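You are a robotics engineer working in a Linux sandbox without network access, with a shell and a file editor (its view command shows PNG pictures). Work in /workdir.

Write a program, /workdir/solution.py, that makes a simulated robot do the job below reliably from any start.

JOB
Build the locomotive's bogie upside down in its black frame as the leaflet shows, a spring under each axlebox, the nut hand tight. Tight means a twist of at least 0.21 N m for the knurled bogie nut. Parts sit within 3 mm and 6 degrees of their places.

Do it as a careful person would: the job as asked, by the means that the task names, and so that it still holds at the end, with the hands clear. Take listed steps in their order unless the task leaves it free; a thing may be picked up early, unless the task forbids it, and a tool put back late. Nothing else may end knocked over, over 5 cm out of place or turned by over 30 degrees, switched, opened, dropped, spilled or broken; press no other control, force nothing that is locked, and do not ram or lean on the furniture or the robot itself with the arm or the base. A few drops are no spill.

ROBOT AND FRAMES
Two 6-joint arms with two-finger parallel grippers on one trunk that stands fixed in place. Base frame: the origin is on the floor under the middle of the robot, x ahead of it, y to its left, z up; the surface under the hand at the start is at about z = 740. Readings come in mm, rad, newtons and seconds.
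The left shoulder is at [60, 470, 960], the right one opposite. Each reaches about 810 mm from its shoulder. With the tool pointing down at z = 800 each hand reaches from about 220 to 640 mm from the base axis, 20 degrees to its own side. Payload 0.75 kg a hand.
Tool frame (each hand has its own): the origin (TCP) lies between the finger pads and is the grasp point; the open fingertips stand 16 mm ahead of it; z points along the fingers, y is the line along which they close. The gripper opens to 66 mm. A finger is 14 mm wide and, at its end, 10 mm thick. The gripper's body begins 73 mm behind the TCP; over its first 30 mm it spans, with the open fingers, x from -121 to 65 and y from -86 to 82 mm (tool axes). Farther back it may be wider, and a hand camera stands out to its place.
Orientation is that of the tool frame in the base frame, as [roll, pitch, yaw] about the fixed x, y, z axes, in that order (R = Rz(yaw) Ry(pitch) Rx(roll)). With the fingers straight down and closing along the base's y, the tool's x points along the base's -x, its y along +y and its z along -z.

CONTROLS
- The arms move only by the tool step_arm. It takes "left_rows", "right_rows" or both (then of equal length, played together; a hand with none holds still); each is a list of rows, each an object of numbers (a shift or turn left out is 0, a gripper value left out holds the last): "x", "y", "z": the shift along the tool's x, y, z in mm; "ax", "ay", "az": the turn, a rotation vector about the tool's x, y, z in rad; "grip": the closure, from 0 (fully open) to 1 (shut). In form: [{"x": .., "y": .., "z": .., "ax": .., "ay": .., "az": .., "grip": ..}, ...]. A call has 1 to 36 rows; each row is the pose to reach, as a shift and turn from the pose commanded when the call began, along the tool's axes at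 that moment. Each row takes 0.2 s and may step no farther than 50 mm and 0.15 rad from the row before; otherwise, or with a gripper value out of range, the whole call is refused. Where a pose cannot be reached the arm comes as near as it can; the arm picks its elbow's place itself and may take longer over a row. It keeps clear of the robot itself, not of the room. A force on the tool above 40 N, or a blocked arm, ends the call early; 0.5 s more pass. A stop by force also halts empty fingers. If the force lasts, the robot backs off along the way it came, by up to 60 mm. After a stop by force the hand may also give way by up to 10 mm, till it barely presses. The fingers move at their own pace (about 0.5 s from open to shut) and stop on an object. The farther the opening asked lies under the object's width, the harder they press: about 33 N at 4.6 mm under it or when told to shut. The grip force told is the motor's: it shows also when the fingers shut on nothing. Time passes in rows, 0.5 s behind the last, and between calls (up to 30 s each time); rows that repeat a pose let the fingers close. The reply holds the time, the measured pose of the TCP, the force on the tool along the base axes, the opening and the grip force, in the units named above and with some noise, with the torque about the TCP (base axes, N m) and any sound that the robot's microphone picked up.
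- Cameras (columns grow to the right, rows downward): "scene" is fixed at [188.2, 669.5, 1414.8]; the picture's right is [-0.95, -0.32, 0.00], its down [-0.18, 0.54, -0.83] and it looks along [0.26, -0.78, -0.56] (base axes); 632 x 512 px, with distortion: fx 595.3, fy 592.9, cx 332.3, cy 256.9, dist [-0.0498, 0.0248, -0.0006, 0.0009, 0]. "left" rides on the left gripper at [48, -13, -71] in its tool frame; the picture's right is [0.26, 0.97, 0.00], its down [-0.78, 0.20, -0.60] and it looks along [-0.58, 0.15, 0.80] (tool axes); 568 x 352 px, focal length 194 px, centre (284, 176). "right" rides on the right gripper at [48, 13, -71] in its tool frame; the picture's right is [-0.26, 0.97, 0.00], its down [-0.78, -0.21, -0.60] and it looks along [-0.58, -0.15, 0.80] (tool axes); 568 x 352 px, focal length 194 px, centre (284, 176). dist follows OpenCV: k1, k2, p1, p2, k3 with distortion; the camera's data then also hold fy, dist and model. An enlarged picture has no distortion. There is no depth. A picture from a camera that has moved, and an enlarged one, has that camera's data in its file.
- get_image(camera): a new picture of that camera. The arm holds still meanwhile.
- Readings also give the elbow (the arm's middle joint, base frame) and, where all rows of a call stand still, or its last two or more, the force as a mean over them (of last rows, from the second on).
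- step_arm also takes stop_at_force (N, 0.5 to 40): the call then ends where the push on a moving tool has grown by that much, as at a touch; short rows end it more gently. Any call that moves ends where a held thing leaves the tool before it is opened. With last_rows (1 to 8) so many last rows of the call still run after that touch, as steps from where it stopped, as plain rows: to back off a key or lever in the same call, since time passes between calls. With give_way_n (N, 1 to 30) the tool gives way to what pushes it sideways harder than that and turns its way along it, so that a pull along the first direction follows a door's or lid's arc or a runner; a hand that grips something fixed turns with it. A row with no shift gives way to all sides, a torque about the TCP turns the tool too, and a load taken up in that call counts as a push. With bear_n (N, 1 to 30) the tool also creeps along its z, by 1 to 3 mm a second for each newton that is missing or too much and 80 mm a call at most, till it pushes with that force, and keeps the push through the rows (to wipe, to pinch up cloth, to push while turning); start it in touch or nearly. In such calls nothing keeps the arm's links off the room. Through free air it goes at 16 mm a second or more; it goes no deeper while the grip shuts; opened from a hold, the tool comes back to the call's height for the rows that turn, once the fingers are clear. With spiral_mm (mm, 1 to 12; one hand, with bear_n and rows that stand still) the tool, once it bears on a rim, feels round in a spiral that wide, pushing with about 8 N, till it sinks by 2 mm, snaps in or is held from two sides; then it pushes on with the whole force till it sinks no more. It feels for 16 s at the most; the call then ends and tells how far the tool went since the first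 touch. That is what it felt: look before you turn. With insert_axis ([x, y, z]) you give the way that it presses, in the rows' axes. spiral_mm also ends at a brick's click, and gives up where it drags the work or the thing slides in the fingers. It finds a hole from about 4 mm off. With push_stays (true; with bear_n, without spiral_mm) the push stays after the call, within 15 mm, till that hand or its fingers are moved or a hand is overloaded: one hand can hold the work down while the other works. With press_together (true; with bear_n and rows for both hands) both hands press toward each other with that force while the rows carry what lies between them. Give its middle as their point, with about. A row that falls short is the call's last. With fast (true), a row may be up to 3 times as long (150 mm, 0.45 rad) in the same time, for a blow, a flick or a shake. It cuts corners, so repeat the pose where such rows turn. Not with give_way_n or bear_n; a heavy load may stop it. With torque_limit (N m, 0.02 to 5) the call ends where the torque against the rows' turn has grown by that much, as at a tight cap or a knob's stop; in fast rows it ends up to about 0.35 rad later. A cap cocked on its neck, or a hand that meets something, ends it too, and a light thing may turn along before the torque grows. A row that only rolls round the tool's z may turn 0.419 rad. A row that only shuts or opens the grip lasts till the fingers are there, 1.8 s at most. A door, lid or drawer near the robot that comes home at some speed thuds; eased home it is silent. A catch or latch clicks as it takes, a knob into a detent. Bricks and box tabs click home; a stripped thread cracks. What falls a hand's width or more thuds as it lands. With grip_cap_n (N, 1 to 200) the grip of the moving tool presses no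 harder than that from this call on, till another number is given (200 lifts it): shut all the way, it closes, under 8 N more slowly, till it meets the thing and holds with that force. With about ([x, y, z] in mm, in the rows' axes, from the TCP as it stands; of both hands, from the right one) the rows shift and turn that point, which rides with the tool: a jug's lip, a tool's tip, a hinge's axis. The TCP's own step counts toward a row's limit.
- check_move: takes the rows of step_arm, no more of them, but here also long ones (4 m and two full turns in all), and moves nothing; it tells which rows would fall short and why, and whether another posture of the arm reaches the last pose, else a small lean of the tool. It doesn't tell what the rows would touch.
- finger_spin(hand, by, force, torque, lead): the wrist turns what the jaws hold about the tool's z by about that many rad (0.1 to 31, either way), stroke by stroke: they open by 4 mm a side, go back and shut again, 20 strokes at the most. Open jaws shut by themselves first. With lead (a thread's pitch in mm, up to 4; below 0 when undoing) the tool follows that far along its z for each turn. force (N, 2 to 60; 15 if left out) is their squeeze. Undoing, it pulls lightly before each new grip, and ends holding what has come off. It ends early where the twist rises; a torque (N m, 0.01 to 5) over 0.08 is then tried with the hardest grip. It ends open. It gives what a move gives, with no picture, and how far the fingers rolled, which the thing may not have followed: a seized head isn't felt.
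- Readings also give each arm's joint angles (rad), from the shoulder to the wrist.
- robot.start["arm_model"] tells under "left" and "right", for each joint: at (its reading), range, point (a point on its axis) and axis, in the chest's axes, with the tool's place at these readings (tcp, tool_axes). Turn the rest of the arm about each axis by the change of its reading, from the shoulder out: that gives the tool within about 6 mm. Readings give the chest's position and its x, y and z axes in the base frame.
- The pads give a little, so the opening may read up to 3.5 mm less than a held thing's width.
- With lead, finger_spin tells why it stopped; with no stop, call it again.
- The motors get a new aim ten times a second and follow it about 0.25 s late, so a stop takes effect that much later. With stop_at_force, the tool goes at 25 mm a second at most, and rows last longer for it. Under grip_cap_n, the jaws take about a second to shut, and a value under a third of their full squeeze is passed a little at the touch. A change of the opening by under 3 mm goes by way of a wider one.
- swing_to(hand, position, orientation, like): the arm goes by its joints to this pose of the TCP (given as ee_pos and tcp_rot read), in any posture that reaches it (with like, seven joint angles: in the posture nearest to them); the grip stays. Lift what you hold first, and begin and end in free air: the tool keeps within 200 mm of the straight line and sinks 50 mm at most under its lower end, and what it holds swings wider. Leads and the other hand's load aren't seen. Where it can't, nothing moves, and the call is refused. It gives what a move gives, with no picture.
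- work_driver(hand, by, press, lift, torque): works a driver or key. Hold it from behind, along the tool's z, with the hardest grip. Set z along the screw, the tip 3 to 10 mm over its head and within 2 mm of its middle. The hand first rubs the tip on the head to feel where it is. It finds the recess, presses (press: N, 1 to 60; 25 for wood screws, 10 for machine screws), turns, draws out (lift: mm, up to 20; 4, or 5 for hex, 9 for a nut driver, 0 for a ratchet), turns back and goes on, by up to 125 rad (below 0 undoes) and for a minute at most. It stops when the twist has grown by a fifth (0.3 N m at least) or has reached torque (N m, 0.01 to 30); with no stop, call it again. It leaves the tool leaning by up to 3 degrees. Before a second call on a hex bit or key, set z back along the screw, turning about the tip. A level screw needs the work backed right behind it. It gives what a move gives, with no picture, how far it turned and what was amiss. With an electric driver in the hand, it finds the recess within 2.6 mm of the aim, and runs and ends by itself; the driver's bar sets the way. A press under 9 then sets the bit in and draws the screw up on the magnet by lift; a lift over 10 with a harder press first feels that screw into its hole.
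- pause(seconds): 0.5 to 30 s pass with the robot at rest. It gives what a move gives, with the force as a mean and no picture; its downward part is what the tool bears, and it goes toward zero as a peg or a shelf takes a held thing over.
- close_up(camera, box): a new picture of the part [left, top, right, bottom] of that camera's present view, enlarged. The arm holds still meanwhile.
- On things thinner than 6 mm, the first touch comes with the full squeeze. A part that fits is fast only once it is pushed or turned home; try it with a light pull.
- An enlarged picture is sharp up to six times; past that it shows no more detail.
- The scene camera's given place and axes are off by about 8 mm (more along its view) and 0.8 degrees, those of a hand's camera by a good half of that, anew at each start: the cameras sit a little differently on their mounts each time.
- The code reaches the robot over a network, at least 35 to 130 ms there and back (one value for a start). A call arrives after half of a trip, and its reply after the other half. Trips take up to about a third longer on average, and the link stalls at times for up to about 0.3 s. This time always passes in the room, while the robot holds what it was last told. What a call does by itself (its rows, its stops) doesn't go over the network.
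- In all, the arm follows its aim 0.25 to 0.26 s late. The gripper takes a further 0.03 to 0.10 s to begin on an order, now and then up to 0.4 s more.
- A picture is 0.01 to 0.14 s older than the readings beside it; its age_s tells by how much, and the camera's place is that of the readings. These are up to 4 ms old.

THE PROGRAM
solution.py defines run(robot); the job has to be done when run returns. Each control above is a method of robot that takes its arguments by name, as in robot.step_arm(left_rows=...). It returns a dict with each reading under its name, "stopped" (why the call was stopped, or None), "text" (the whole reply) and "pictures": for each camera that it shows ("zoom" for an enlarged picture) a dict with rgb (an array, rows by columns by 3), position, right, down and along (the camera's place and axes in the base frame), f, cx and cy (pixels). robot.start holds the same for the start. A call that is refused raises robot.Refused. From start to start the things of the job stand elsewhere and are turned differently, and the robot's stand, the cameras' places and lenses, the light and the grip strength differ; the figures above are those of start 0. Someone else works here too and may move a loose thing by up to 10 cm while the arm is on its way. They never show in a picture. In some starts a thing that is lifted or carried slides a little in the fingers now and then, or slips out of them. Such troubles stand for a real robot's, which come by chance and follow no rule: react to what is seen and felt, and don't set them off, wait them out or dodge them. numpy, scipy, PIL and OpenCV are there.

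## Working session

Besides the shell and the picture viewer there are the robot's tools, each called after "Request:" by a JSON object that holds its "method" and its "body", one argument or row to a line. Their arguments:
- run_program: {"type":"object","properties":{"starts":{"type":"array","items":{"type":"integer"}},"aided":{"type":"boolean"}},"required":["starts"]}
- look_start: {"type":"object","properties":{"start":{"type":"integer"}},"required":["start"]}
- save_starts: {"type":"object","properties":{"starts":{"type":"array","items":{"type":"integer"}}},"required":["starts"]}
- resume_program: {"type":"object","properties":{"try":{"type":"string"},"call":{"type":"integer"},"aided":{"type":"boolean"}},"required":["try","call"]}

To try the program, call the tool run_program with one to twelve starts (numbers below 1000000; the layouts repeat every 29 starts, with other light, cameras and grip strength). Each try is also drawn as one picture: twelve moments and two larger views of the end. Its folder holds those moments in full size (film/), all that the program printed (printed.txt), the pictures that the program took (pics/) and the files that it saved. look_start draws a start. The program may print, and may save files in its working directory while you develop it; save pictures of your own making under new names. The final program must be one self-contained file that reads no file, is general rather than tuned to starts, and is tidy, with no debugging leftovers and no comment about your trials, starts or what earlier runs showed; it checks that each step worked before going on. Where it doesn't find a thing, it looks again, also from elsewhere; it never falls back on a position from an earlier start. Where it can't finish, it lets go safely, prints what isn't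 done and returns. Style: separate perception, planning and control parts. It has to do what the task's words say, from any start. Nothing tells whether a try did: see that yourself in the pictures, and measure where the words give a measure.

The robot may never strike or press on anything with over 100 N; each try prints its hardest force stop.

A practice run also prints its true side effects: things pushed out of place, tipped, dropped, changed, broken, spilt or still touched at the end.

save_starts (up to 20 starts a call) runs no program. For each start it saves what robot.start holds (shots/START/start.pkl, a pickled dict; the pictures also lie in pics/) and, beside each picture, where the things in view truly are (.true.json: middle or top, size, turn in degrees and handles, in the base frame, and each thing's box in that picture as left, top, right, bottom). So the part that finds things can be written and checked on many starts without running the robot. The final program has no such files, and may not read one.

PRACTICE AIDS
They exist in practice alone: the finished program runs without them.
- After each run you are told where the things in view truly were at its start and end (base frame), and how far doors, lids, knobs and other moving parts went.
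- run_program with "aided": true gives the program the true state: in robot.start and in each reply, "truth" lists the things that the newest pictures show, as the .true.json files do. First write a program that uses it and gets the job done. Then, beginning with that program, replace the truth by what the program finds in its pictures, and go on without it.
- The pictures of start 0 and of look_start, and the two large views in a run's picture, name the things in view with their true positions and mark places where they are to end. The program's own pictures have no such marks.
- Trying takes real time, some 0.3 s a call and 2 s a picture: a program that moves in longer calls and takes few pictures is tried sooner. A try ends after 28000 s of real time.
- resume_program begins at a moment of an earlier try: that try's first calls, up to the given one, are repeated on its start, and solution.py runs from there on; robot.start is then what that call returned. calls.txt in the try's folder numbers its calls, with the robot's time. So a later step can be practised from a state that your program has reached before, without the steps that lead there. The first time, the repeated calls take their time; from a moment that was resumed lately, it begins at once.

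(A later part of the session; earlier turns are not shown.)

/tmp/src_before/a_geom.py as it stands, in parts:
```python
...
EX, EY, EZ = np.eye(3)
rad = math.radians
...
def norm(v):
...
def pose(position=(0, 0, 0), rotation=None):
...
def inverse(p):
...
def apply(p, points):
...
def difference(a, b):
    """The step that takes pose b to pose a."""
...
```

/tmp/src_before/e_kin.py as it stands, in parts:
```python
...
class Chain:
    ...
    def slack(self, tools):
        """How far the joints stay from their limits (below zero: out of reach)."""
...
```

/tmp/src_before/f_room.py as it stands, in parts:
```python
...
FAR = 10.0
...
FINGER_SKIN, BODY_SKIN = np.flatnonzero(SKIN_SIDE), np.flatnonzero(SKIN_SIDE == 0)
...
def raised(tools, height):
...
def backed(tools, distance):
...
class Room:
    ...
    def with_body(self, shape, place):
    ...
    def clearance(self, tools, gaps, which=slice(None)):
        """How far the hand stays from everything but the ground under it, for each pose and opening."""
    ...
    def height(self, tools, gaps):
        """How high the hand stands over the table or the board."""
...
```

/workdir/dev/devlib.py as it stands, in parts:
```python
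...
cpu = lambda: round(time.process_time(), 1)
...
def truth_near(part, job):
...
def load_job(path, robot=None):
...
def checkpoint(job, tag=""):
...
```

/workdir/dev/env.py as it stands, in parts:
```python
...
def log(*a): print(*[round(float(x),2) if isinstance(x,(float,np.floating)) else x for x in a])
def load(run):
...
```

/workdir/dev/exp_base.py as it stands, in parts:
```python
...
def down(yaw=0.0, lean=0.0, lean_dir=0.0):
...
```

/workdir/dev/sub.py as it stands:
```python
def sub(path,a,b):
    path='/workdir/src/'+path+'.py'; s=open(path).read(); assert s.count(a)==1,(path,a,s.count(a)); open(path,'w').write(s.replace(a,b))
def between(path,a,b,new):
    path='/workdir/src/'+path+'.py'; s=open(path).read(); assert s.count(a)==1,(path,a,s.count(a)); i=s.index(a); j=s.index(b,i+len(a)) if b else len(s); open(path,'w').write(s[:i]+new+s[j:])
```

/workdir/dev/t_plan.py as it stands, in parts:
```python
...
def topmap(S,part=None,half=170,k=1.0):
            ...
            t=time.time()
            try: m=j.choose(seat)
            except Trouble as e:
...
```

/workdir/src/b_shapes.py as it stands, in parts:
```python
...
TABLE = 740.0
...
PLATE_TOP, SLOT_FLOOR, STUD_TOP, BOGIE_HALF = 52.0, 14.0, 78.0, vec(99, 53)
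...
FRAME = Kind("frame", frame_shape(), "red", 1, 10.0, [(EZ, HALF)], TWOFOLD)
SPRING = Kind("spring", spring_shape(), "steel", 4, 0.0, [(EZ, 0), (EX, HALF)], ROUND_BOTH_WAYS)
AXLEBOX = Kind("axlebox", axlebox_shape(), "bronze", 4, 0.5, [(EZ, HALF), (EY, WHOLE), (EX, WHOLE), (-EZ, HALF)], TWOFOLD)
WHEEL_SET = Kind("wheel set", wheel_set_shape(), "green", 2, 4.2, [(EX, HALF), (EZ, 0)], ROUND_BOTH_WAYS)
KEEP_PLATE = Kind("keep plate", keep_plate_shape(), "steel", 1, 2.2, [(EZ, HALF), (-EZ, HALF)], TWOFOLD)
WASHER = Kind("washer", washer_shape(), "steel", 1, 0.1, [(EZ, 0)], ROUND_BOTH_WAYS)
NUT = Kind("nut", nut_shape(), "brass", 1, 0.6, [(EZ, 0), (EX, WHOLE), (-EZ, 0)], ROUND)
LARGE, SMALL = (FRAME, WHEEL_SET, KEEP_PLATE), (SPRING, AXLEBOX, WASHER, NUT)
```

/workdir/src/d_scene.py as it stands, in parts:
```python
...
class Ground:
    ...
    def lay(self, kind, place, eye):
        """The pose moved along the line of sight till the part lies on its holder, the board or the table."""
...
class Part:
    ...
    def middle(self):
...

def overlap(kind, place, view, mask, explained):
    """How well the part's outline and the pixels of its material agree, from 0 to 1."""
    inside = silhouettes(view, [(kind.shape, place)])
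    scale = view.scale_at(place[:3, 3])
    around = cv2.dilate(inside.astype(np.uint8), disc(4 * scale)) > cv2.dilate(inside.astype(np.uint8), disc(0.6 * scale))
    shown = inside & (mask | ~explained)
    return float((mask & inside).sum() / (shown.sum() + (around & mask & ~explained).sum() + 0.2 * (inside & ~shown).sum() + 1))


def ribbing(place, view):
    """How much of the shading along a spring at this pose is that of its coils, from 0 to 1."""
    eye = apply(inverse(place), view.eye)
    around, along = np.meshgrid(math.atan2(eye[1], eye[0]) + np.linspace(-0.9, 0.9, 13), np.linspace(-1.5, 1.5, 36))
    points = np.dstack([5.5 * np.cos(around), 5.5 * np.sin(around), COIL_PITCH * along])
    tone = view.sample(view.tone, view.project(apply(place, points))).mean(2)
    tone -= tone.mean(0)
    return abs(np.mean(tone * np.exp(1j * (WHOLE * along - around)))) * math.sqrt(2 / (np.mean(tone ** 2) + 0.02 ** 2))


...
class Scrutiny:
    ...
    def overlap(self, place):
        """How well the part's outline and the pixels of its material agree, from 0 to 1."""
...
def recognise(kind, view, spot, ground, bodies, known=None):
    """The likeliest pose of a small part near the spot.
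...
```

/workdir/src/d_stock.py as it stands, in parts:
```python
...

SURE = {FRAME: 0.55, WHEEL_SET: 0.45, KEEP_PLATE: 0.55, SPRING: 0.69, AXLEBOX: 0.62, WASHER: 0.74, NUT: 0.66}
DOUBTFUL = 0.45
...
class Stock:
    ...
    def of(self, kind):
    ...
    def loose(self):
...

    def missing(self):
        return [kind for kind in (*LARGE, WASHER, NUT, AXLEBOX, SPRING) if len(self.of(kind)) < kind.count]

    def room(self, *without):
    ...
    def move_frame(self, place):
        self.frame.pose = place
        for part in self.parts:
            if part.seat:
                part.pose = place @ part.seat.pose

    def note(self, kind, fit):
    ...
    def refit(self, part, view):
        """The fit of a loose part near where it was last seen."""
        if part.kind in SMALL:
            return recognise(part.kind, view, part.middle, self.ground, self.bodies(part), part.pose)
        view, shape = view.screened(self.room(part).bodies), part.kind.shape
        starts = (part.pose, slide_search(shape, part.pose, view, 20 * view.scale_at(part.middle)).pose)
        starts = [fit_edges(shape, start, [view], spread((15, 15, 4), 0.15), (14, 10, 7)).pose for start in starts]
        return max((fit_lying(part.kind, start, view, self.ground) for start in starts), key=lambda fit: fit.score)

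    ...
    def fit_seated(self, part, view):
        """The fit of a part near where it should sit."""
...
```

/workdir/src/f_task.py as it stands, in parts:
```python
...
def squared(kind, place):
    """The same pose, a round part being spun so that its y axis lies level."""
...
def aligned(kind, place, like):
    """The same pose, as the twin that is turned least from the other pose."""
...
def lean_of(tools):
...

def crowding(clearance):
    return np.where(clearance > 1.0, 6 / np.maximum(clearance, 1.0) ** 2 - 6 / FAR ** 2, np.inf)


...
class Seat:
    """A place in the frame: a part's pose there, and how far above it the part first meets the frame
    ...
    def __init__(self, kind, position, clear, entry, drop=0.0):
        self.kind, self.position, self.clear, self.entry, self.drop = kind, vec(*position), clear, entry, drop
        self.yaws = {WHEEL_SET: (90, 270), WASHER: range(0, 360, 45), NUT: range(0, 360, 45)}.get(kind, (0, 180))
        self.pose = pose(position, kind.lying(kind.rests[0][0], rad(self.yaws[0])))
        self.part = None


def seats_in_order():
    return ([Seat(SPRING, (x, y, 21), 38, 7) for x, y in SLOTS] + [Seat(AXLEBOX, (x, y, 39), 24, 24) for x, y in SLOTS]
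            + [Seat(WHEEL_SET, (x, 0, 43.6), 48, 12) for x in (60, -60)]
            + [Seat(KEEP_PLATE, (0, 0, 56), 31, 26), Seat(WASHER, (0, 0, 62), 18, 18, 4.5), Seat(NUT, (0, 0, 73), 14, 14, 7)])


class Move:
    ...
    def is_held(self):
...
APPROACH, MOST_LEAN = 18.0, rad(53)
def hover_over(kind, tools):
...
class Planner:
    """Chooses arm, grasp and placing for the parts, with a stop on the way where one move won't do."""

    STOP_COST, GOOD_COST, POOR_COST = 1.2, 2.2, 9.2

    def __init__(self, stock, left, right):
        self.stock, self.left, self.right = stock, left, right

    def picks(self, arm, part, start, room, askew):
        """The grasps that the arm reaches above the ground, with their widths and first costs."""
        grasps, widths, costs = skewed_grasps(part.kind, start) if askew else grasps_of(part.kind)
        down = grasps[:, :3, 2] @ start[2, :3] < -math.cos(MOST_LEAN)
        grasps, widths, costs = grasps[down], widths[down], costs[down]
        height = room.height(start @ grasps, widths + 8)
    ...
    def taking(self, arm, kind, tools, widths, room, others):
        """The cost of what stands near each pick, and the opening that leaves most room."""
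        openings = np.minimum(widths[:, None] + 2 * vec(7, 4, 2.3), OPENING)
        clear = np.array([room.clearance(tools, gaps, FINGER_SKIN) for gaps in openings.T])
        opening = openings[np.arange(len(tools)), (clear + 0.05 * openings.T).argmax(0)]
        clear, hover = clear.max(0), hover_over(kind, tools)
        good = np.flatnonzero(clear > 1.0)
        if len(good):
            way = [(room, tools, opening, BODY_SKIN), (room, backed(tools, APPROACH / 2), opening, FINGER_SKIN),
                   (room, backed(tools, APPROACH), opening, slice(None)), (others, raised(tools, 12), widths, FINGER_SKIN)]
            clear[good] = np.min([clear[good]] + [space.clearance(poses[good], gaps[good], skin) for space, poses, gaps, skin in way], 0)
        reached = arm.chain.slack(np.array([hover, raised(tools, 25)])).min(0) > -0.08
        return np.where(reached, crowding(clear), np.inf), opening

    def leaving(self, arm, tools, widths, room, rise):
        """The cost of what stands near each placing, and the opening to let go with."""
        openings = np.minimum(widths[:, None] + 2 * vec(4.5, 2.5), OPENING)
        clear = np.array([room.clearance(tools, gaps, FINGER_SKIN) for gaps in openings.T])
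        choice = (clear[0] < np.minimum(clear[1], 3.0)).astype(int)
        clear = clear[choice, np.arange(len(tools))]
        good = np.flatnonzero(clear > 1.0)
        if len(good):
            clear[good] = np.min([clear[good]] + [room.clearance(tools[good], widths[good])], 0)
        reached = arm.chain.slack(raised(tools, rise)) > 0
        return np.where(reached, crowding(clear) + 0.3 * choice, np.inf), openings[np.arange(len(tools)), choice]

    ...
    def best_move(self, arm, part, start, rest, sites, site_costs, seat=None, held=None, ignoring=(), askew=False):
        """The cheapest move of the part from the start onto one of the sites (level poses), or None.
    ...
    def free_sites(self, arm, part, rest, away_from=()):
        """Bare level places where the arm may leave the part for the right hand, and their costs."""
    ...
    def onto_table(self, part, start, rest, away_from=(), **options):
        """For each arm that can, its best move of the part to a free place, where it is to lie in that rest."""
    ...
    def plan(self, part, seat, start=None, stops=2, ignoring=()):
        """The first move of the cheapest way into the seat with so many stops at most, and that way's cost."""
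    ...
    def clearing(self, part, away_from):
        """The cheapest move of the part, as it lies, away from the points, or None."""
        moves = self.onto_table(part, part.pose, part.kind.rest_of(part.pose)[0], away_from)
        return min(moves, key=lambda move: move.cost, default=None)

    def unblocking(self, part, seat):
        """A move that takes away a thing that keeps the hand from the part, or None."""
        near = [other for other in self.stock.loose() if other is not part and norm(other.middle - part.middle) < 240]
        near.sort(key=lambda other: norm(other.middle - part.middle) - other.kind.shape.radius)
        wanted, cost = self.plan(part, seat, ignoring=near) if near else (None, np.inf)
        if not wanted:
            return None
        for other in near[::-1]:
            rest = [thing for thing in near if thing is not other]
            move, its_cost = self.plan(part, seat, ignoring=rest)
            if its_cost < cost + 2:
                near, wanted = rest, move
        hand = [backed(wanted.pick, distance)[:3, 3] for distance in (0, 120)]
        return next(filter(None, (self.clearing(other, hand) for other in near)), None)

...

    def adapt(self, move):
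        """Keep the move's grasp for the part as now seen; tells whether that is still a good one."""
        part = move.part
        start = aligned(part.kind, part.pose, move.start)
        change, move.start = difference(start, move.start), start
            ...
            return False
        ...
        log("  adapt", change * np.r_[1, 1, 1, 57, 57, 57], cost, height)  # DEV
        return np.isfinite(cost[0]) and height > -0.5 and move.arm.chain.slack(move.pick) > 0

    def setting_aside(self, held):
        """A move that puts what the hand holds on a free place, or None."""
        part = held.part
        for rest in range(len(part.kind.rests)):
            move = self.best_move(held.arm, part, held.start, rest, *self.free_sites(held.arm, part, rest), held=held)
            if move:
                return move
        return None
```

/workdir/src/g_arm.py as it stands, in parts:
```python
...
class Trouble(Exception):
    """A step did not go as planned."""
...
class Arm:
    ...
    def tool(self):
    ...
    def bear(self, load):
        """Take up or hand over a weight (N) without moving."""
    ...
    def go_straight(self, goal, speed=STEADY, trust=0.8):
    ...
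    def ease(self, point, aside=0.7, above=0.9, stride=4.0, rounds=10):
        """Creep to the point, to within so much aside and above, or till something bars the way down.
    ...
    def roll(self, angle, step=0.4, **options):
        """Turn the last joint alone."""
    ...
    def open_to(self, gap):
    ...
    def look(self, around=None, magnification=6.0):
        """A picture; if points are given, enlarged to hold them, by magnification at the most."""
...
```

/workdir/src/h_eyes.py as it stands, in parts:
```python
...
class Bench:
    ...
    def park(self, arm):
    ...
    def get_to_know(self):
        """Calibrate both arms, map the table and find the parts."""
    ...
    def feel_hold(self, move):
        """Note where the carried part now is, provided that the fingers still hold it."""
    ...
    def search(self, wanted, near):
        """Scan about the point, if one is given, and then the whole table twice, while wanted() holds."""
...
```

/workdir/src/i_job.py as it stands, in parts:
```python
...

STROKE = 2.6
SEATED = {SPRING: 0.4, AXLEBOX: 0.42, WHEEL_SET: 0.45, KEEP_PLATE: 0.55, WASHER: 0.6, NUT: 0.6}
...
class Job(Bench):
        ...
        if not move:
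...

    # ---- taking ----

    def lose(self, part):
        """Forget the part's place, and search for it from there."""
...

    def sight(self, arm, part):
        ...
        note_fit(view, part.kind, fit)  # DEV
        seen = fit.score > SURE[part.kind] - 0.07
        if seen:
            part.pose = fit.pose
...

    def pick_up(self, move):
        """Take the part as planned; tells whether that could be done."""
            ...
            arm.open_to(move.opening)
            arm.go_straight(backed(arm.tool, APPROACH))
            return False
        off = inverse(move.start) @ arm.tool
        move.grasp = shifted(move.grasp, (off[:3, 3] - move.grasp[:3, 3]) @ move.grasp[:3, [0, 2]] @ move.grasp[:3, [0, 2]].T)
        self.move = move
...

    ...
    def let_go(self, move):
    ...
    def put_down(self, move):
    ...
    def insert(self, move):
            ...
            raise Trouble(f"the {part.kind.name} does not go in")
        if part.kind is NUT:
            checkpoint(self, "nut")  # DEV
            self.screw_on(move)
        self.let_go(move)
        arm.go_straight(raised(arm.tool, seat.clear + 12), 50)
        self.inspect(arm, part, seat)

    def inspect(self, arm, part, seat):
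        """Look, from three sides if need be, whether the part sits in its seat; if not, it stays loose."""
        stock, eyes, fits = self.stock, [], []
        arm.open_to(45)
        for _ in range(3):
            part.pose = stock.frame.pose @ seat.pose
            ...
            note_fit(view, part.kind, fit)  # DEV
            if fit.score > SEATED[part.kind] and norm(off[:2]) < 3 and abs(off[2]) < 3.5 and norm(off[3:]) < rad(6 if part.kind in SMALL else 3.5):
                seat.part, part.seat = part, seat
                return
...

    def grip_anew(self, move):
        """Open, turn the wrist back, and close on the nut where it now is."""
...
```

```bash
cd /workdir; cp -r src /tmp/src_1730; cat > /tmp/ed.py <<'EOF'
exec(open('dev/sub.py').read())
between('d_scene','def overlap(kind, place, view, mask, explained):','def ribbing(','')
sub('d_stock','SPRING: 0.69','SPRING: 0.66')
sub('d_stock','''    def missing(self):''','''    def in_frame(self, part):
        return bool(np.all(np.abs(apply(inverse(self.frame.pose), part.middle)[:2]) < FRAME.shape.high[:2] - 2))

    def missing(self):''')
sub('d_stock','''        if part.kind in SMALL:
            return recognise(''','''        if self.in_frame(part):
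            return self.fit_seated(part, view)
        if part.kind in SMALL:
            return recognise(''')
sub('d_stock','''        self.frame.pose = place
        for part in self.parts:
            if part.seat:
                part.pose = place @ part.seat.pose
''','''        self.frame.pose = place
        for part in self.parts:
            if part.seat:
                part.pose = place @ part.seat.pose
''')
# planner
sub('f_task','''def crowding(clearance):
    return np.where(clearance > 1.0, 6 / np.maximum(clearance, 1.0) ** 2 - 6 / FAR ** 2, np.inf)
''','''def crowding(clearance, least):
    cost = 6 / np.maximum(clearance, 1.0) ** 2 - 6 / FAR ** 2 + 6 * np.maximum(1 - clearance, 0)
    return np.where(clearance > least, cost, np.inf)
''')
sub('f_task','''        good = np.flatnonzero(clear > 1.0)
        if len(good):
            way =''','''        good = np.flatnonzero(clear > self.ROOM_TO_TAKE)
        if len(good):
            way =''')
sub('f_task','np.where(reached, crowding(clear), np.inf), opening','np.where(reached, crowding(clear, self.ROOM_TO_TAKE), np.inf), opening')
sub('f_task','''        good = np.flatnonzero(clear > 1.0)
        if len(good):
            clear[good] = np.min([clear[good]] + [room.clearance(tools[good], widths[good])], 0)''','''        good = np.flatnonzero(clear > self.ROOM_TO_LEAVE)
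        if len(good):
            clear[good] = np.minimum(clear[good], room.clearance(tools[good], widths[good]))''')
sub('f_task','crowding(clear) + 0.3 * choice','crowding(clear, self.ROOM_TO_LEAVE) + 0.3 * choice')
sub('f_task','''    STOP_COST, GOOD_COST, POOR_COST = 1.2, 2.2, 9.2
''','''    STOP_COST, GOOD_COST, POOR_COST = 1.2, 2.2, 9.2
    ROOM_TO_TAKE, ROOM_TO_LEAVE = -0.3, 1.0
''')
between('f_task','    def unblocking(self, part, seat):','    def adapt(self, move):','''    def unblocking(self, part, seat, worth):
        """A move that takes away a thing which keeps the part from a way cheaper than worth, or None."""
        near = [other for other in self.stock.loose() if other is not part and norm(other.middle - part.middle) < 240]
        near.sort(key=lambda other: norm(other.middle - part.middle) - other.kind.shape.radius)
        wanted, cost = self.plan(part, seat, ignoring=near) if near else (None, np.inf)
        if not cost < worth:
            return None
        for other in near[::-1]:
            rest = [thing for thing in near if thing is not other]
            move, its_cost = self.plan(part, seat, ignoring=rest)
            if its_cost < cost + 2:
                near, wanted = rest, move
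        hand = [backed(wanted.pick, distance)[:3, 3] for distance in (0, 120)]
        return next(filter(None, (self.clearing(other, hand) for other in near)), None)

    def making_room(self, seat):
        """A move that takes away a part astray in the frame, or one that the wheels would shut in; or None."""
        frame = self.stock.frame
        for part in self.stock.loose():
            points = np.abs(apply(inverse(frame.pose) @ part.pose, part.kind.shape.vertices)[:, :2])
            under_wheels = seat.kind is WHEEL_SET and (points - BOGIE_HALF).max(1).min() < (20 if part.kind in SMALL else 4)
            move = self.clearing(part, [frame.middle]) if under_wheels or self.stock.in_frame(part) else None
            if move:
                return move
        return None

    def next_move(self, seat):
        """The move that best furthers the filling of the seat, or None."""
        move, ways = self.making_room(seat), []
        if move:
            return move
        parts = [part for part in self.stock.loose() if part.kind is seat.kind]
        for part in sorted(parts, key=lambda part: norm(part.middle - self.right.chain.shoulder) + 100 * len(part.failed_picks)):
            move, cost = self.plan(part, seat)
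            if cost < self.POOR_COST:
                return move
            ways.append((cost, part, move))
        ways.sort(key=lambda way: way[0])
        moves = itertools.chain((self.unblocking(part, seat, cost - 5) for cost, part, _ in ways), (way[2] for way in ways))
        return next(filter(None, moves), None)

''')
sub('f_task','return np.isfinite(cost[0]) and height > -0.5','return cost[0] < max(6.0, move.cost + 2) and height > -0.5')
sub('f_task','''        """A move that puts what the hand holds on a free place, or None."""
        part = held.part
        for rest in range(len(part.kind.rests)):
            move = self.best_move(held.arm, part, held.start, rest, *self.free_sites(held.arm, part, rest), held=held)
            if move:
                return move
        return None''','''        """A move that puts what the hand holds on a free place, or else back where it lay."""
        part = held.part
        for rest in range(len(part.kind.rests)):
            move = self.best_move(held.arm, part, held.start, rest, *self.free_sites(held.arm, part, rest), held=held)
            if move:
                return move
        held.goal, held.release, held.seat = held.start, held.opening, None
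        return held''')
sub('f_task','        self.part = None\n','        self.part, self.attempts = None, 0\n')
sub('f_task','Seat(WHEEL_SET, (x, 0, 43.6), 48, 12)','Seat(WHEEL_SET, (x, 0, 41.3), 50, 14.3, 8.5)')

# job
between('i_job','STROKE = 2.6','    # ---- taking ----','''STROKE, MOST_ATTEMPTS = 2.6, 18
RUNNING_TWIST, HARD_TWIST, PROOF_TWIST = 0.18, 0.38, (0.22, 0.26)
SEATED = {SPRING: 0.4, AXLEBOX: 0.42, WHEEL_SET: 0.45, KEEP_PLATE: 0.55, WASHER: 0.6, NUT: 0.6}
MOST_TILT = {SPRING: 6.0, AXLEBOX: 6.0, WHEEL_SET: 1.3, KEEP_PLATE: 3.0, WASHER: 6.0}
FEELING_ROUND = [(0, 0), (0, 0), (1.5, 0), (-1.5, 0), (0, 1.5), (0, -1.5)]


class Job(Bench):
    """Builds the bogie step by step, looking before and after each."""

    def __init__(self, robot):
        super().__init__(robot)
        self.seats, self.planner = seats_in_order(), None

    def empty_seats(self):
        return [seat for seat in self.seats if not seat.part]

    def build(self):
        """Work on the first empty seat till none is left, or till one has taken too many attempts."""
        if not self.planner:
            self.get_to_know()
            self.planner = Planner(self.stock, self.left, self.right)
        upset = False
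        while self.empty_seats():
            seat = self.empty_seats()[0]
            if not seat.attempts: checkpoint(self)  # DEV
            seat.attempts += 1
            if seat.attempts > MOST_ATTEMPTS:
                raise Trouble(f"the {seat.kind.name} could not be fitted")
            try:
                if upset:
                    self.recover()
                upset = False
                self.work_on(seat)
            except Trouble as trouble:
                log("TROUBLE", trouble)  # DEV
                if seat.attempts < 6: checkpoint(self, "trouble")  # DEV
                upset = True

    def work_on(self, seat):
        """Make one move that brings a part to the seat or nearer to it."""
        move = self.choose(seat)
        if not move:
            log("DEAD END", seat.kind.name)  # DEV
            seat.attempts += MOST_ATTEMPTS // 3
            self.stock.parts = [part for part in self.stock.parts if part.seat or part.kind is not seat.kind]
            return
        log("PLAN", move.part.kind.name, move.arm.side, "seat" if move.seat else "table", "askew" * move.askew, move.start[:3, 3], move.goal[:3, 3], "cost %.2f" % move.cost, "lean", np.degrees(lean_of(np.array([move.pick, move.goal @ move.grasp]))), move.width, move.opening, move.release, inverse(move.grasp)[:3, 3], "t", move.arm.reply["time_s"], "cpu", cpu())  # DEV
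        astray = self.stock.in_frame(move.part)
        if not self.pick_up(move):
            return
        if move.seat:
            self.insert(move)
        else:
            self.put_down(move)
        if astray and move.part.kind is WHEEL_SET:
            for under in self.seats:
                if under.kind is AXLEBOX and under.part and under.position[0] == seat.position[0]:
                    self.inspect(self.right, under.part, under)

    def choose(self, seat):
        """The next move for the seat, or None; what is needed for it and not known is searched for."""
        stock = self.stock
        if FRAME in stock.missing() or not any(part.kind is seat.kind for part in stock.loose()):
            self.search(lambda: {FRAME, seat.kind} & set(stock.missing()), None)
        return None if FRAME in stock.missing() else self.planner.next_move(seat)

''')
sub('i_job','''        seen = fit.score > SURE[part.kind] - 0.07
''','''        change = difference(aligned(part.kind, fit.pose, part.pose), part.pose)
        unmoved = norm(change[:3]) < 4 and norm(change[3:]) < rad(10) and not part.failed_picks
        seen = fit.score > SURE[part.kind] - 0.07 or unmoved and fit.score > SEATED[part.kind]
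''')
sub('i_job','''            arm.go_straight(backed(arm.tool, APPROACH))
            return False''','''            arm.go_straight(backed(arm.tool, APPROACH))
            if len(part.failed_picks) == 3:
                self.lose(part)
            return False''')
sub('i_job','''        if part.kind is NUT:
            checkpoint(self, "nut")  # DEV
            self.screw_on(move)
        self.let_go(move)
        arm.go_straight(raised(arm.tool, seat.clear + 12), 50)
        self.inspect(arm, part, seat)
''','''        if part.kind is NUT:
            checkpoint(self, "nut")  # DEV
            self.screw_on(move)
        self.let_go(move)
        arm.go_straight(raised(arm.tool, seat.clear + 12), 50)
        if part.kind is not NUT:
            self.inspect(arm, part, seat)
''')
sub('i_job','''        stock, eyes, fits = self.stock, [], []
        arm.open_to(45)''','''        stock, eyes, fits = self.stock, [], []
        seat.part = part.seat = None
        arm.open_to(45)''')
sub('i_job','''            if fit.score > SEATED[part.kind] and norm(off[:2]) < 3 and abs(off[2]) < 3.5 and norm(off[3:]) < rad(6 if part.kind in SMALL else 3.5):
''','''            in_place = norm(off[:2]) < 3 and abs(off[2]) < 3.5 and abs(off[5]) < rad(6 if part.kind in SMALL else 3.5)
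            if fit.score > SEATED[part.kind] and in_place and norm(off[3:5]) < rad(MOST_TILT[part.kind]):
''')
between('i_job','    def grip_anew(self, move):',None,'''    # ---- the nut ----

    def twist(self, arm, angle, step, limit):
        """Turn the wrist on; tells whether the twist rose to the limit."""
        try:
            arm.roll(angle, step, torque_limit=limit)
        except Stopped as stop:
            log("  stroke STOP", "torque" in str(stop), limit, arm.read[5], arm.reply[arm.side + "_torque"], arm.gap)  # DEV
            return "torque" in str(stop)
        log("  stroke", limit, arm.read[5], arm.reply[arm.side + "_torque"], arm.gap, arm.reply[arm.side + "_grip_force"])  # DEV
        return False

    def grip_anew(self, move):
        """Open, turn the wrist back, and close on the nut where it now shows; tells whether that is far down."""
        arm, nut = move.arm, move.part
        for _ in range(4):
            try:
                arm.open_to(max(move.release, move.width + 7))
                arm.roll(-STROKE - arm.read[5])
                fit = self.stock.fit_seated(nut, arm.look(nut.box))
                log("  nut", fit.score, fit.pose[:3, 3] - nut.middle, apply(inverse(self.stock.frame.pose), fit.pose[:3, 3]), truth_near(nut, self))  # DEV
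                if fit.score > SEATED[NUT]:
                    nut.pose = pose(fit.pose[:3, 3], nut.pose[:3, :3])
                arm.ease(nut.middle + norm(move.grasp[:3, 3]) * EZ, aside=0.6, above=1.2)
                arm.open_to(0)
            except Stopped:
                continue
            if move.is_held():
                return nut.middle[2] - self.stock.frame.middle[2] < move.seat.position[2] + 3
        self.move = move
        raise Trouble("the nut is not on its stud")

    def screw_on(self, move):
        """Run the nut down with strokes of the wrist, pull it tight, and prove that with a new grip.

        From here on the nut is not a thing to be carried: it would take the whole bogie along.
        """
        arm, nut, seat = move.arm, move.part, move.seat
        proof = float(np.clip(0.0135 * arm.reply[arm.side + "_grip_force"], *PROOF_TWIST))
        self.feel_hold(move)
        self.move, move.grasp = None, pose(move.grasp[2, 3] * EZ, move.grasp[:3, :3])
        for stroke in range(20):
            met = self.twist(arm, STROKE - arm.read[5], 0.25, RUNNING_TWIST)
            if self.grip_anew(move) and met or stroke > 11:
                self.twist(arm, 1.05, 0.03, HARD_TWIST)
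                if self.grip_anew(move) and self.twist(arm, 0.6, 0.03, proof):
                    seat.part, nut.seat = nut, seat
                    return
                self.grip_anew(move)
        seat.attempts = MOST_ATTEMPTS
        raise Trouble("the nut does not get tight")

    # ---- when things go wrong ----

    def free_hands(self):
        """Put down what is held, and draw back from the table; returns the part that has left the fingers, if any."""
        move = self.move
        if move and move.is_held():
            move.arm.go_straight(raised(move.arm.tool, 25), 40)
            self.move = self.planner.setting_aside(move)
            return self.put_down(self.move)
        for arm in (self.left, self.right):
            arm.bear(0.0)
            if arm.tool[2, 3] < TABLE + 150:
                arm.open_to(arm.gap + 8)
                arm.go_straight(raised(backed(arm.tool, 10), 20), 50)
        self.move = None
        return move and move.part

    def recover(self):
        lost = self.free_hands()
        if lost:
            self.lose(lost)

    def withdraw(self):
        """Leave the work with empty hands, and take them well away from it."""
        for _ in range(4):
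            try:
                self.free_hands()
                for arm in (self.right, self.left):
                    self.park(arm)
                return
            except Trouble as trouble:
                print("While withdrawing:", trouble)


def run(robot):
    job = Job(robot)
    try:
        job.build()
        print("The bogie is built and its nut is tight.")
    except (Trouble, robot.Refused) as trouble:
        print(f"Not done: {trouble}. Still to be fitted:", ", ".join(seat.kind.name for seat in job.empty_seats()))
        log("END", trouble)  # DEV
    finally:
        job.withdraw()
        log("FINISHED t", job.right.reply["time_s"], "cpu", cpu())  # DEV
''')
EOF
python3 /tmp/ed.py && python3 dev/build.py; grep -n "def frame_shape" -A22 src/b_shapes.py; cat dev/env.py | head -30
```

```text
2840 lines
50:def frame_shape():
51-    shape, top, floor = Shape(1.5), PLATE_TOP - 0.3, SLOT_FLOOR - 0.3
52-    for side in (1, -1):
53-        inner, outer = 24.05 * side, 35.85 * side
54-        shape.box((-91.6, inner, 0.4), (91.6, outer, floor))
55-        shape.box((-48.4, inner, floor), (48.4, outer, top))
56-        shape.box((84.2 * side, -24.05, 0.4), (91.6 * side, 24.05, 16.7))
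57-        shape.lathe([(2.6, top), (2.6, 57), (1.5, 59)], pose((0, 30 * side, 0)), rings=[2])
58-        for end in (1, -1):
59-            shape.box((71.6 * end, inner, floor), (91.6 * end, outer, top))
60-            shape.lathe([(3.7, floor), (3.7, 19), (2.3, 21)], pose((60 * end, 30 * side, 0)), rings=[2])
61-    shape.box((-21.9, -24.05, 0.4), (21.9, 24.05, 21.4))
62-    shape.lathe([(4, 21.4), (4, STUD_TOP - 1.5), (2.6, STUD_TOP)], rings=[2])
63-    return shape.finish()
64-
65-
66-def spring_shape():
67-    shape = Shape(0.5)
68-    shape.lathe([(5.5, -7), (5.85, -6), (5.85, 6), (5.5, 7)], rings=[0, 3])
69-    for z in (-7, 7):
70-        shape.ring(4.5, pose(z * EZ))
71-    return shape.finish()
72-
import glob as _g
for _f in sorted(_g.glob('/workdir/src/*.py')): exec(compile(open(_f).read(),_f,'exec'))
for _f in ('devlib','dv','plot','truth'): exec(open('/workdir/dev/%s.py'%_f).read().split("if __name__")[0])
def log(*a): print(*[round(float(x),2) if isinstance(x,(float,np.floating)) else x for x in a])
def load(run):
    d=pickle.load(open(sorted(glob.glob(f'/workdir/runs/{run}*'))[0]+'/views.pkl','rb')); V=[]
    for e in d['views']:
        v=View(e['picture'],e['camera']); v.__dict__.update({k:e[k] for k in e if k not in('camera',)}); V.append(v)
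    return V,d
def bright(rgb,g=0.7): return np.clip(255*(rgb/255.)**g,0,255).astype(np.uint8)
class FakeRobot:
    def __init__(s,n): s.start=pickle.load(open(f'/workdir/shots/{n}/start.pkl','rb'))
def arms_of(n):
    r=FakeRobot(n); return {s:Arm(r,s) for s in ('left','right')}
def greyed(v):
    g=np.stack(np.meshgrid(np.arange(0,568,4),np.arange(0,352,4)),-1).reshape(-1,2)
    seen=v.sees(v.eye+300*v.rays(g),-5); im=bright(v.rgb).copy()
    for u,w in g[~seen]: im[w,u]=(255,0,0)
    return im
def calibrated8():
    V,d=load('008'); A=arms_of(0); vals,th=pickle.load(open('/workdir/dev/cal8.pkl','rb'))
    for a,v in zip(A.values(),vals): a.offsets,a.mount=v[:6].copy(),nudged(a.nominal_mount,v[6:])
    for v in V: A[v.side].orient(v)
    return V,flat_pose(*th['board'])
def ortho(v,P,x0,x1,y0,y1,z,res):
    X,Y=np.meshgrid(np.arange(x0,x1,res),np.arange(y1,y0,-res)); pts=apply(P,np.dstack([X,Y,X*0+z]))
    im=cv2.remap(bright(v.rgb),*v.project(pts).astype(np.float32).transpose(2,0,1),cv2.INTER_CUBIC)
    for x in np.arange(math.ceil(x0/20)*20,x1,20): u=int((x-x0)/res); cv2.line(im,(u,0),(u,6),(255,0,0)); cv2.putText(im,'%d'%x,(u-10,28),0,0.35,(255,0,0))
    for y in np.arange(math.ceil(y0/20)*20,y1,20): u=int((y1-y)/res); cv2.line(im,(0,u),(6,u),(255,0,0)); cv2.putText(im,'%d'%y,(8,u+4),0,0.35,(255,0,0))
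    return im
```

```bash
cd /workdir; cat > /tmp/ed.py <<'EOF'
exec(open('dev/sub.py').read())
sub('d_stock','''        return bool(np.all(np.abs(apply(inverse(self.frame.pose), part.middle)[:2]) < FRAME.shape.high[:2] - 2))
''','''        return any(np.all(np.abs(apply(inverse(frame.pose), part.middle)[:2]) < FRAME.shape.high[:2] - 2) for frame in self.of(FRAME))
''')
sub('i_job','''        self.move = move
        raise Trouble("the nut is not on its stud")''','''        self.stock.parts.remove(nut)
        raise Trouble("the nut is not on its stud")''')
EOF
python3 /tmp/ed.py; sed -i 's/try: m=j.choose(seat)/try:\n                m=j.choose(seat)\n                if not m: raise Trouble()/' dev/t_plan.py; (timeout 500 python3 dev/t_plan.py 14 1 4 5 6 > /tmp/p1.txt 2>&1 &) ; timeout 500 python3 dev/t_plan.py 8 9 10 11 3 > /tmp/p2.txt 2>&1; sleep 20; cat /tmp/p1.txt /tmp/p2.txt
```

```text
14 20s 19 moves Lsp(351,137)>(416,-16) c5.7 l22/47 w11; [spring [635.  85. 746.] 1s] Rwh(551,64) c6.4 l48/22 w13;
1 18s 18 moves Lax(447,254)>(416,0) c4.1 l22/47 w30; Rwh(545,74) c7.0 l49/22 w13;
4 15s 19 moves Rsp(477,-141)>(480,-176) c4.0 l29/50 w11; Rwh(432,117) c3.6 l45/7 w13;
5 9s 15 moves 
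6 7s 15 moves Rwh(498,61) c3.4 l46/14 w13;
8 18s 19 moves Lsp(376,239)>(400,-16) c3.9 l29/49 w11; Rwh(548,62) c6.1 l48/22 w13;
9 13s 18 moves Lax(375,85)>(432,0) c4.1 l45/34 w30; Rwh(596,19) c8.5 l52/22 w11; Lwh(630,211)>(528,80) c6.3 l27/26 w13; Rwh(528,80) c5.4 l46/14 w13; Rke(578,-96) c4.1 l29/30 w44;
10 16s 19 moves Rwh(552,66) c6.5 l49/22 w13;
11 15s 19 moves Rsp(346,-110)>(400,-96) c4.8 l37/42 w11; Rwh(549,63) c6.1 l49/22 w13;
3 15s 16 moves Rwh(501,117)>(544,-512) c7.7 l45/0 w11; Lsp(584,84)>(384,-16) c3.6 l29/30 w11; Rsp(384,-16) c1.0 l0/0 w11;
```

```bash
cd /workdir; ls -t /tmp/fail_14_*; cat > /tmp/t.py <<'EOF'
exec(open('/workdir/dev/t_plan.py').read().split("if __name__")[0])
import glob,os
j,seat,p=load_job(max(glob.glob('/tmp/fail_14_*'),key=os.path.getmtime)); S=j.stock; P=j.planner
print(p.pose, apply(inverse(S.ground.board),p.middle), S.ground.board[:3,3])
near=[o for o in S.loose() if o is not p and norm(o.middle-p.middle)<240]; print([(o.kind.name,o.middle) for o in near])
for arm in (j.left,j.right):
  for askew in (False,True):
    others=S.room(p,*near); start=squared(p.kind,p.pose); room=others.with_body(p.kind.shape,start)
    g,w,c=P.picks(arm,p,start,room,askew)
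    if not len(g): print(arm.side,askew,'none'); continue
    more,op=P.taking(arm,p.kind,start@g,w,room,others)
    cl=room.clearance(start@g,w+4.6,FINGER_SKIN); b=room.clearance(start@g,w+4.6,BODY_SKIN)
    hov=arm.chain.slack(np.array([hover_over(p.kind,start@g),raised(start@g,25)])).min(0)
    i=np.argsort(-np.minimum(cl,b))[:5]
    print(arm.side,askew,len(g),np.min(c+more)); print(np.c_[cl,b,c,more,hov,w,np.degrees(lean_of(start@g))][i])
cv2.imwrite('/tmp/a.png',topmap(S,p,200,1.5))
EOF
python3 /tmp/t.py
```

```text
/tmp/fail_14_3.pk
[[  0.    -0.09   1.   635.02]
 [ -0.    -1.    -0.09  85.25]
 [  1.    -0.    -0.   745.85]
 [  0.     0.     0.     1.  ]] [142.41  40.98   5.85] [492.43  44.91 740.  ]
[('wheel set', array([551.34, 168.76, 791.95])), ('wheel set', array([551.19,  64.06, 790.82])), ('keep plate', array([529.84, -49.65, 764.06]))]
left False 8 inf
[[-2.16 -3.13  3.33   inf  0.11 11.7  45.  ]
 [-1.45 -3.83  3.04   inf  0.11 11.7  45.  ]
 [-4.27 -4.54  2.75   inf  0.11 11.7  45.  ]
 [-0.14 -5.24  3.81   inf  0.11 11.7  45.  ]
 [-0.84 -5.94  3.51   inf  0.1  11.7  45.  ]]
left True 23 inf
[[ 0.34  2.79  4.9    inf  0.09 13.25 37.5 ]
 [ 0.19  3.98  5.2    inf  0.1  13.25 37.5 ]
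 [ 0.13  3.98  5.23   inf  0.1  13.25 37.5 ]
 [-0.72  2.79  4.94   inf  0.09 13.25 37.5 ]
 [-1.35  2.77  4.44   inf  0.1  13.25 37.5 ]]
right False none
right True none
```

View /tmp/a.png

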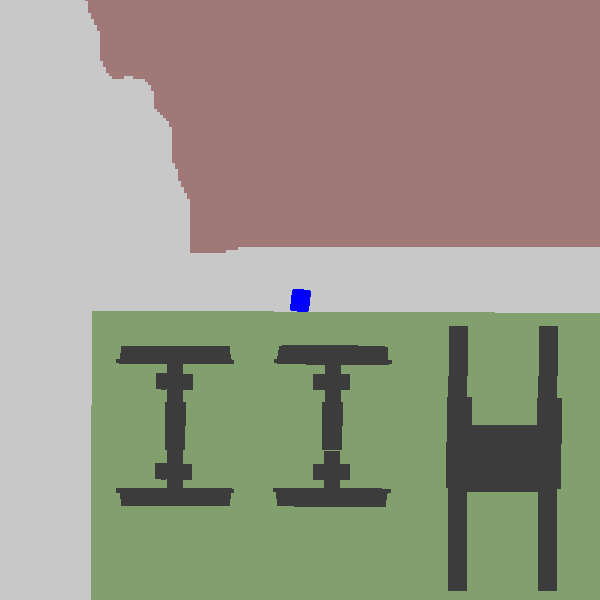

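```bash
cd /workdir; cat >> /tmp/t.py <<'EOF'
arm=j.left
g,w,c=P.picks(arm,p,start,room,True); T=start@g
cl=room.clearance(T,w+4.6,FINGER_SKIN); i=np.argsort(-cl)[:4]
for k in i:
    t=T[k:k+1]; o=w[k:k+1]+4.6
    print(k,cl[k],room.clearance(t,o,BODY_SKIN),room.clearance(backed(t,9),o,FINGER_SKIN),room.clearance(backed(t,18),o),others.clearance(raised(t,12),w[k:k+1],FINGER_SKIN), inverse(g[k])[:3,3], others.clearance(t,o,FINGER_SKIN), room.height(t,o), t[0,:3,1],t[0,:3,2])
EOF
python3 /tmp/t.py | tail -4; ls shots/14/pics; cat shots/14/pics/000_scene.true.json | python3 -c "
import json,sys
for t in json.load(sys.stdin):
    if 'spring' in str(t)[:60] or 'board' in str(t)[:60]: print(str(t)[:200])"
```

```text
13 0.3407827615737915 [2.79] [0.48] [0.76] [1.45] [ 6.5  0.  10. ] [0.34] [0.79] [ 0.26  0.97 -0.  ] [ 0.59 -0.16 -0.79]
15 0.1860523573587045 [3.98] [-0.4] [1.02] [2.72] [ 6.5 -0.  11.5] [0.19] [1.98] [ 0.26  0.97 -0.  ] [ 0.59 -0.16 -0.79]
21 0.13068509101867676 [3.98] [-0.4] [1.1] [3.91] [-6.5 -0.  11.5] [0.13] [1.98] [-0.26 -0.97  0.  ] [ 0.59 -0.16 -0.79]
19 -0.7209546566009521 [2.79] [-0.35] [0.69] [3.19] [-6.5  0.  10. ] [-0.72] [0.79] [-0.26 -0.97  0.  ] [ 0.59 -0.16 -0.79]
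000_left.json
000_left.png
000_left.true.json
000_right.json
000_right.png
000_right.true.json
000_scene.json
000_scene.png
000_scene.true.json
```

```bash
cd /workdir; cat >> /tmp/t.py <<'EOF'
k=i[0]; print([ (o,room.clearance(T[k:k+1],w[k:k+1]+o,FINGER_SKIN), room.clearance(backed(T[k:k+1],9),w[k:k+1]+o,FINGER_SKIN)) for o in (14,8,4.6)], P.taking(arm,p.kind,T[k:k+1],w[k:k+1],room,others))
print(P.plan(p,seat,ignoring=near))
EOF
python3 /tmp/t.py | tail -2
```

```text
[(14, array([-0.12]), array([-0.71])), (8, array([-0.09]), array([0.05])), (4.6, array([0.34]), array([0.48]))] (array([inf]), array([27.25]))
(None, inf)
```

```bash
cd /workdir; cat > /tmp/ed.py <<'EOF'
exec(open('dev/sub.py').read())
sub('f_task','(clear + 0.05 * openings.T).argmax(0)','(clear + 0.05 * openings.T * (clear > 1.0)).argmax(0)')
EOF
python3 /tmp/ed.py; timeout 500 python3 dev/t_plan.py 14; python3 dev/build.py
```

```text
14 39s 20 moves Lsp(351,137)>(416,-16) c5.7 l22/47 w11; Lwh(551,64)>(448,48) c5.2 l20/21 w13; [spring [635.  85. 746.] 9s]
2840 lines
```

```bash
cd /workdir; cat > /tmp/t.py <<'EOF'
exec(open('/workdir/dev/t_plan.py').read().split("if __name__")[0])
import glob,os
j,seat,p=load_job(max(glob.glob('/tmp/fail_14_*'),key=os.path.getmtime)); S=j.stock; P=j.planner
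near=[o for o in S.loose() if o is not p and norm(o.middle-p.middle)<240]; print([(o.kind.name,o.middle) for o in near])
for r in range(len(near)+1):
  for ign in itertools.combinations(near,r):
    m,c=P.plan(p,seat,ignoring=ign); print([o.middle[:2] for o in ign],c)
for o in near:
    print(o.kind.name,o.middle,[(m.arm.side,m.cost,m.goal[:2,3]) for m in P.onto_table(o,o.pose,0,[p.middle,p.middle-(70,-20,0)])])
EOF
python3 /tmp/t.py
```

```text
[('wheel set', array([551.34, 168.76, 791.95])), ('wheel set', array([448.  ,  48.  , 788.67])), ('keep plate', array([529.84, -49.65, 764.06]))]
[] inf
[array([551.34, 168.76])] 23.999759460600526
[array([448.,  48.])] inf
[array([529.84, -49.65])] inf
[array([551.34, 168.76]), array([448.,  48.])] 22.814226701809652
[array([551.34, 168.76]), array([529.84, -49.65])] 23.299965627864957
[array([448.,  48.]), array([529.84, -49.65])] inf
[array([551.34, 168.76]), array([448.,  48.]), array([529.84, -49.65])] 22.627727955154075
wheel set [551.34 168.76 791.95] []
wheel set [448.    48.   788.67] [('right', np.float64(2.517396302254061), array([ 560., -384.])), ('left', np.float64(3.4726460909066894), array([448.,  48.]))]
keep plate [529.84 -49.65 764.06] [('right', np.float64(3.276962826764241), array([ 592., -384.]))]
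```

```bash
cd /workdir; cat > /tmp/ed.py <<'EOF'
exec(open('dev/sub.py').read())
sub('f_task','''        """The cheapest move of the part, as it lies, away from the points, or None."""''','''        """The cheapest move of the part, as it lies, away from the points, or None.

        The right arm is preferred, since the places that both arms reach are few.
        """''')
sub('f_task','return min(moves, key=lambda move: move.cost, default=None)','return min(moves, key=lambda move: move.cost + 3 * (move.arm is self.left), default=None)')
EOF
python3 /tmp/ed.py; timeout 500 python3 dev/t_plan.py 14; python3 dev/build.py
```

```text
14 41s 23 moves Lsp(351,137)>(416,-16) c5.7 l22/47 w11; Rwh(551,64)>(576,-368) c6.2 l48/22 w13; Lwh(551,168)>(448,48) c3.5 l27/26 w13; Lsp(635,85)>(432,-48)S c16.7 l37/37 w13; Rsp(432,-48)>(432,-368) c4.0 l29/50 w11; Rsp(432,-368) c1.0 l0/0 w11;
2843 lines
```

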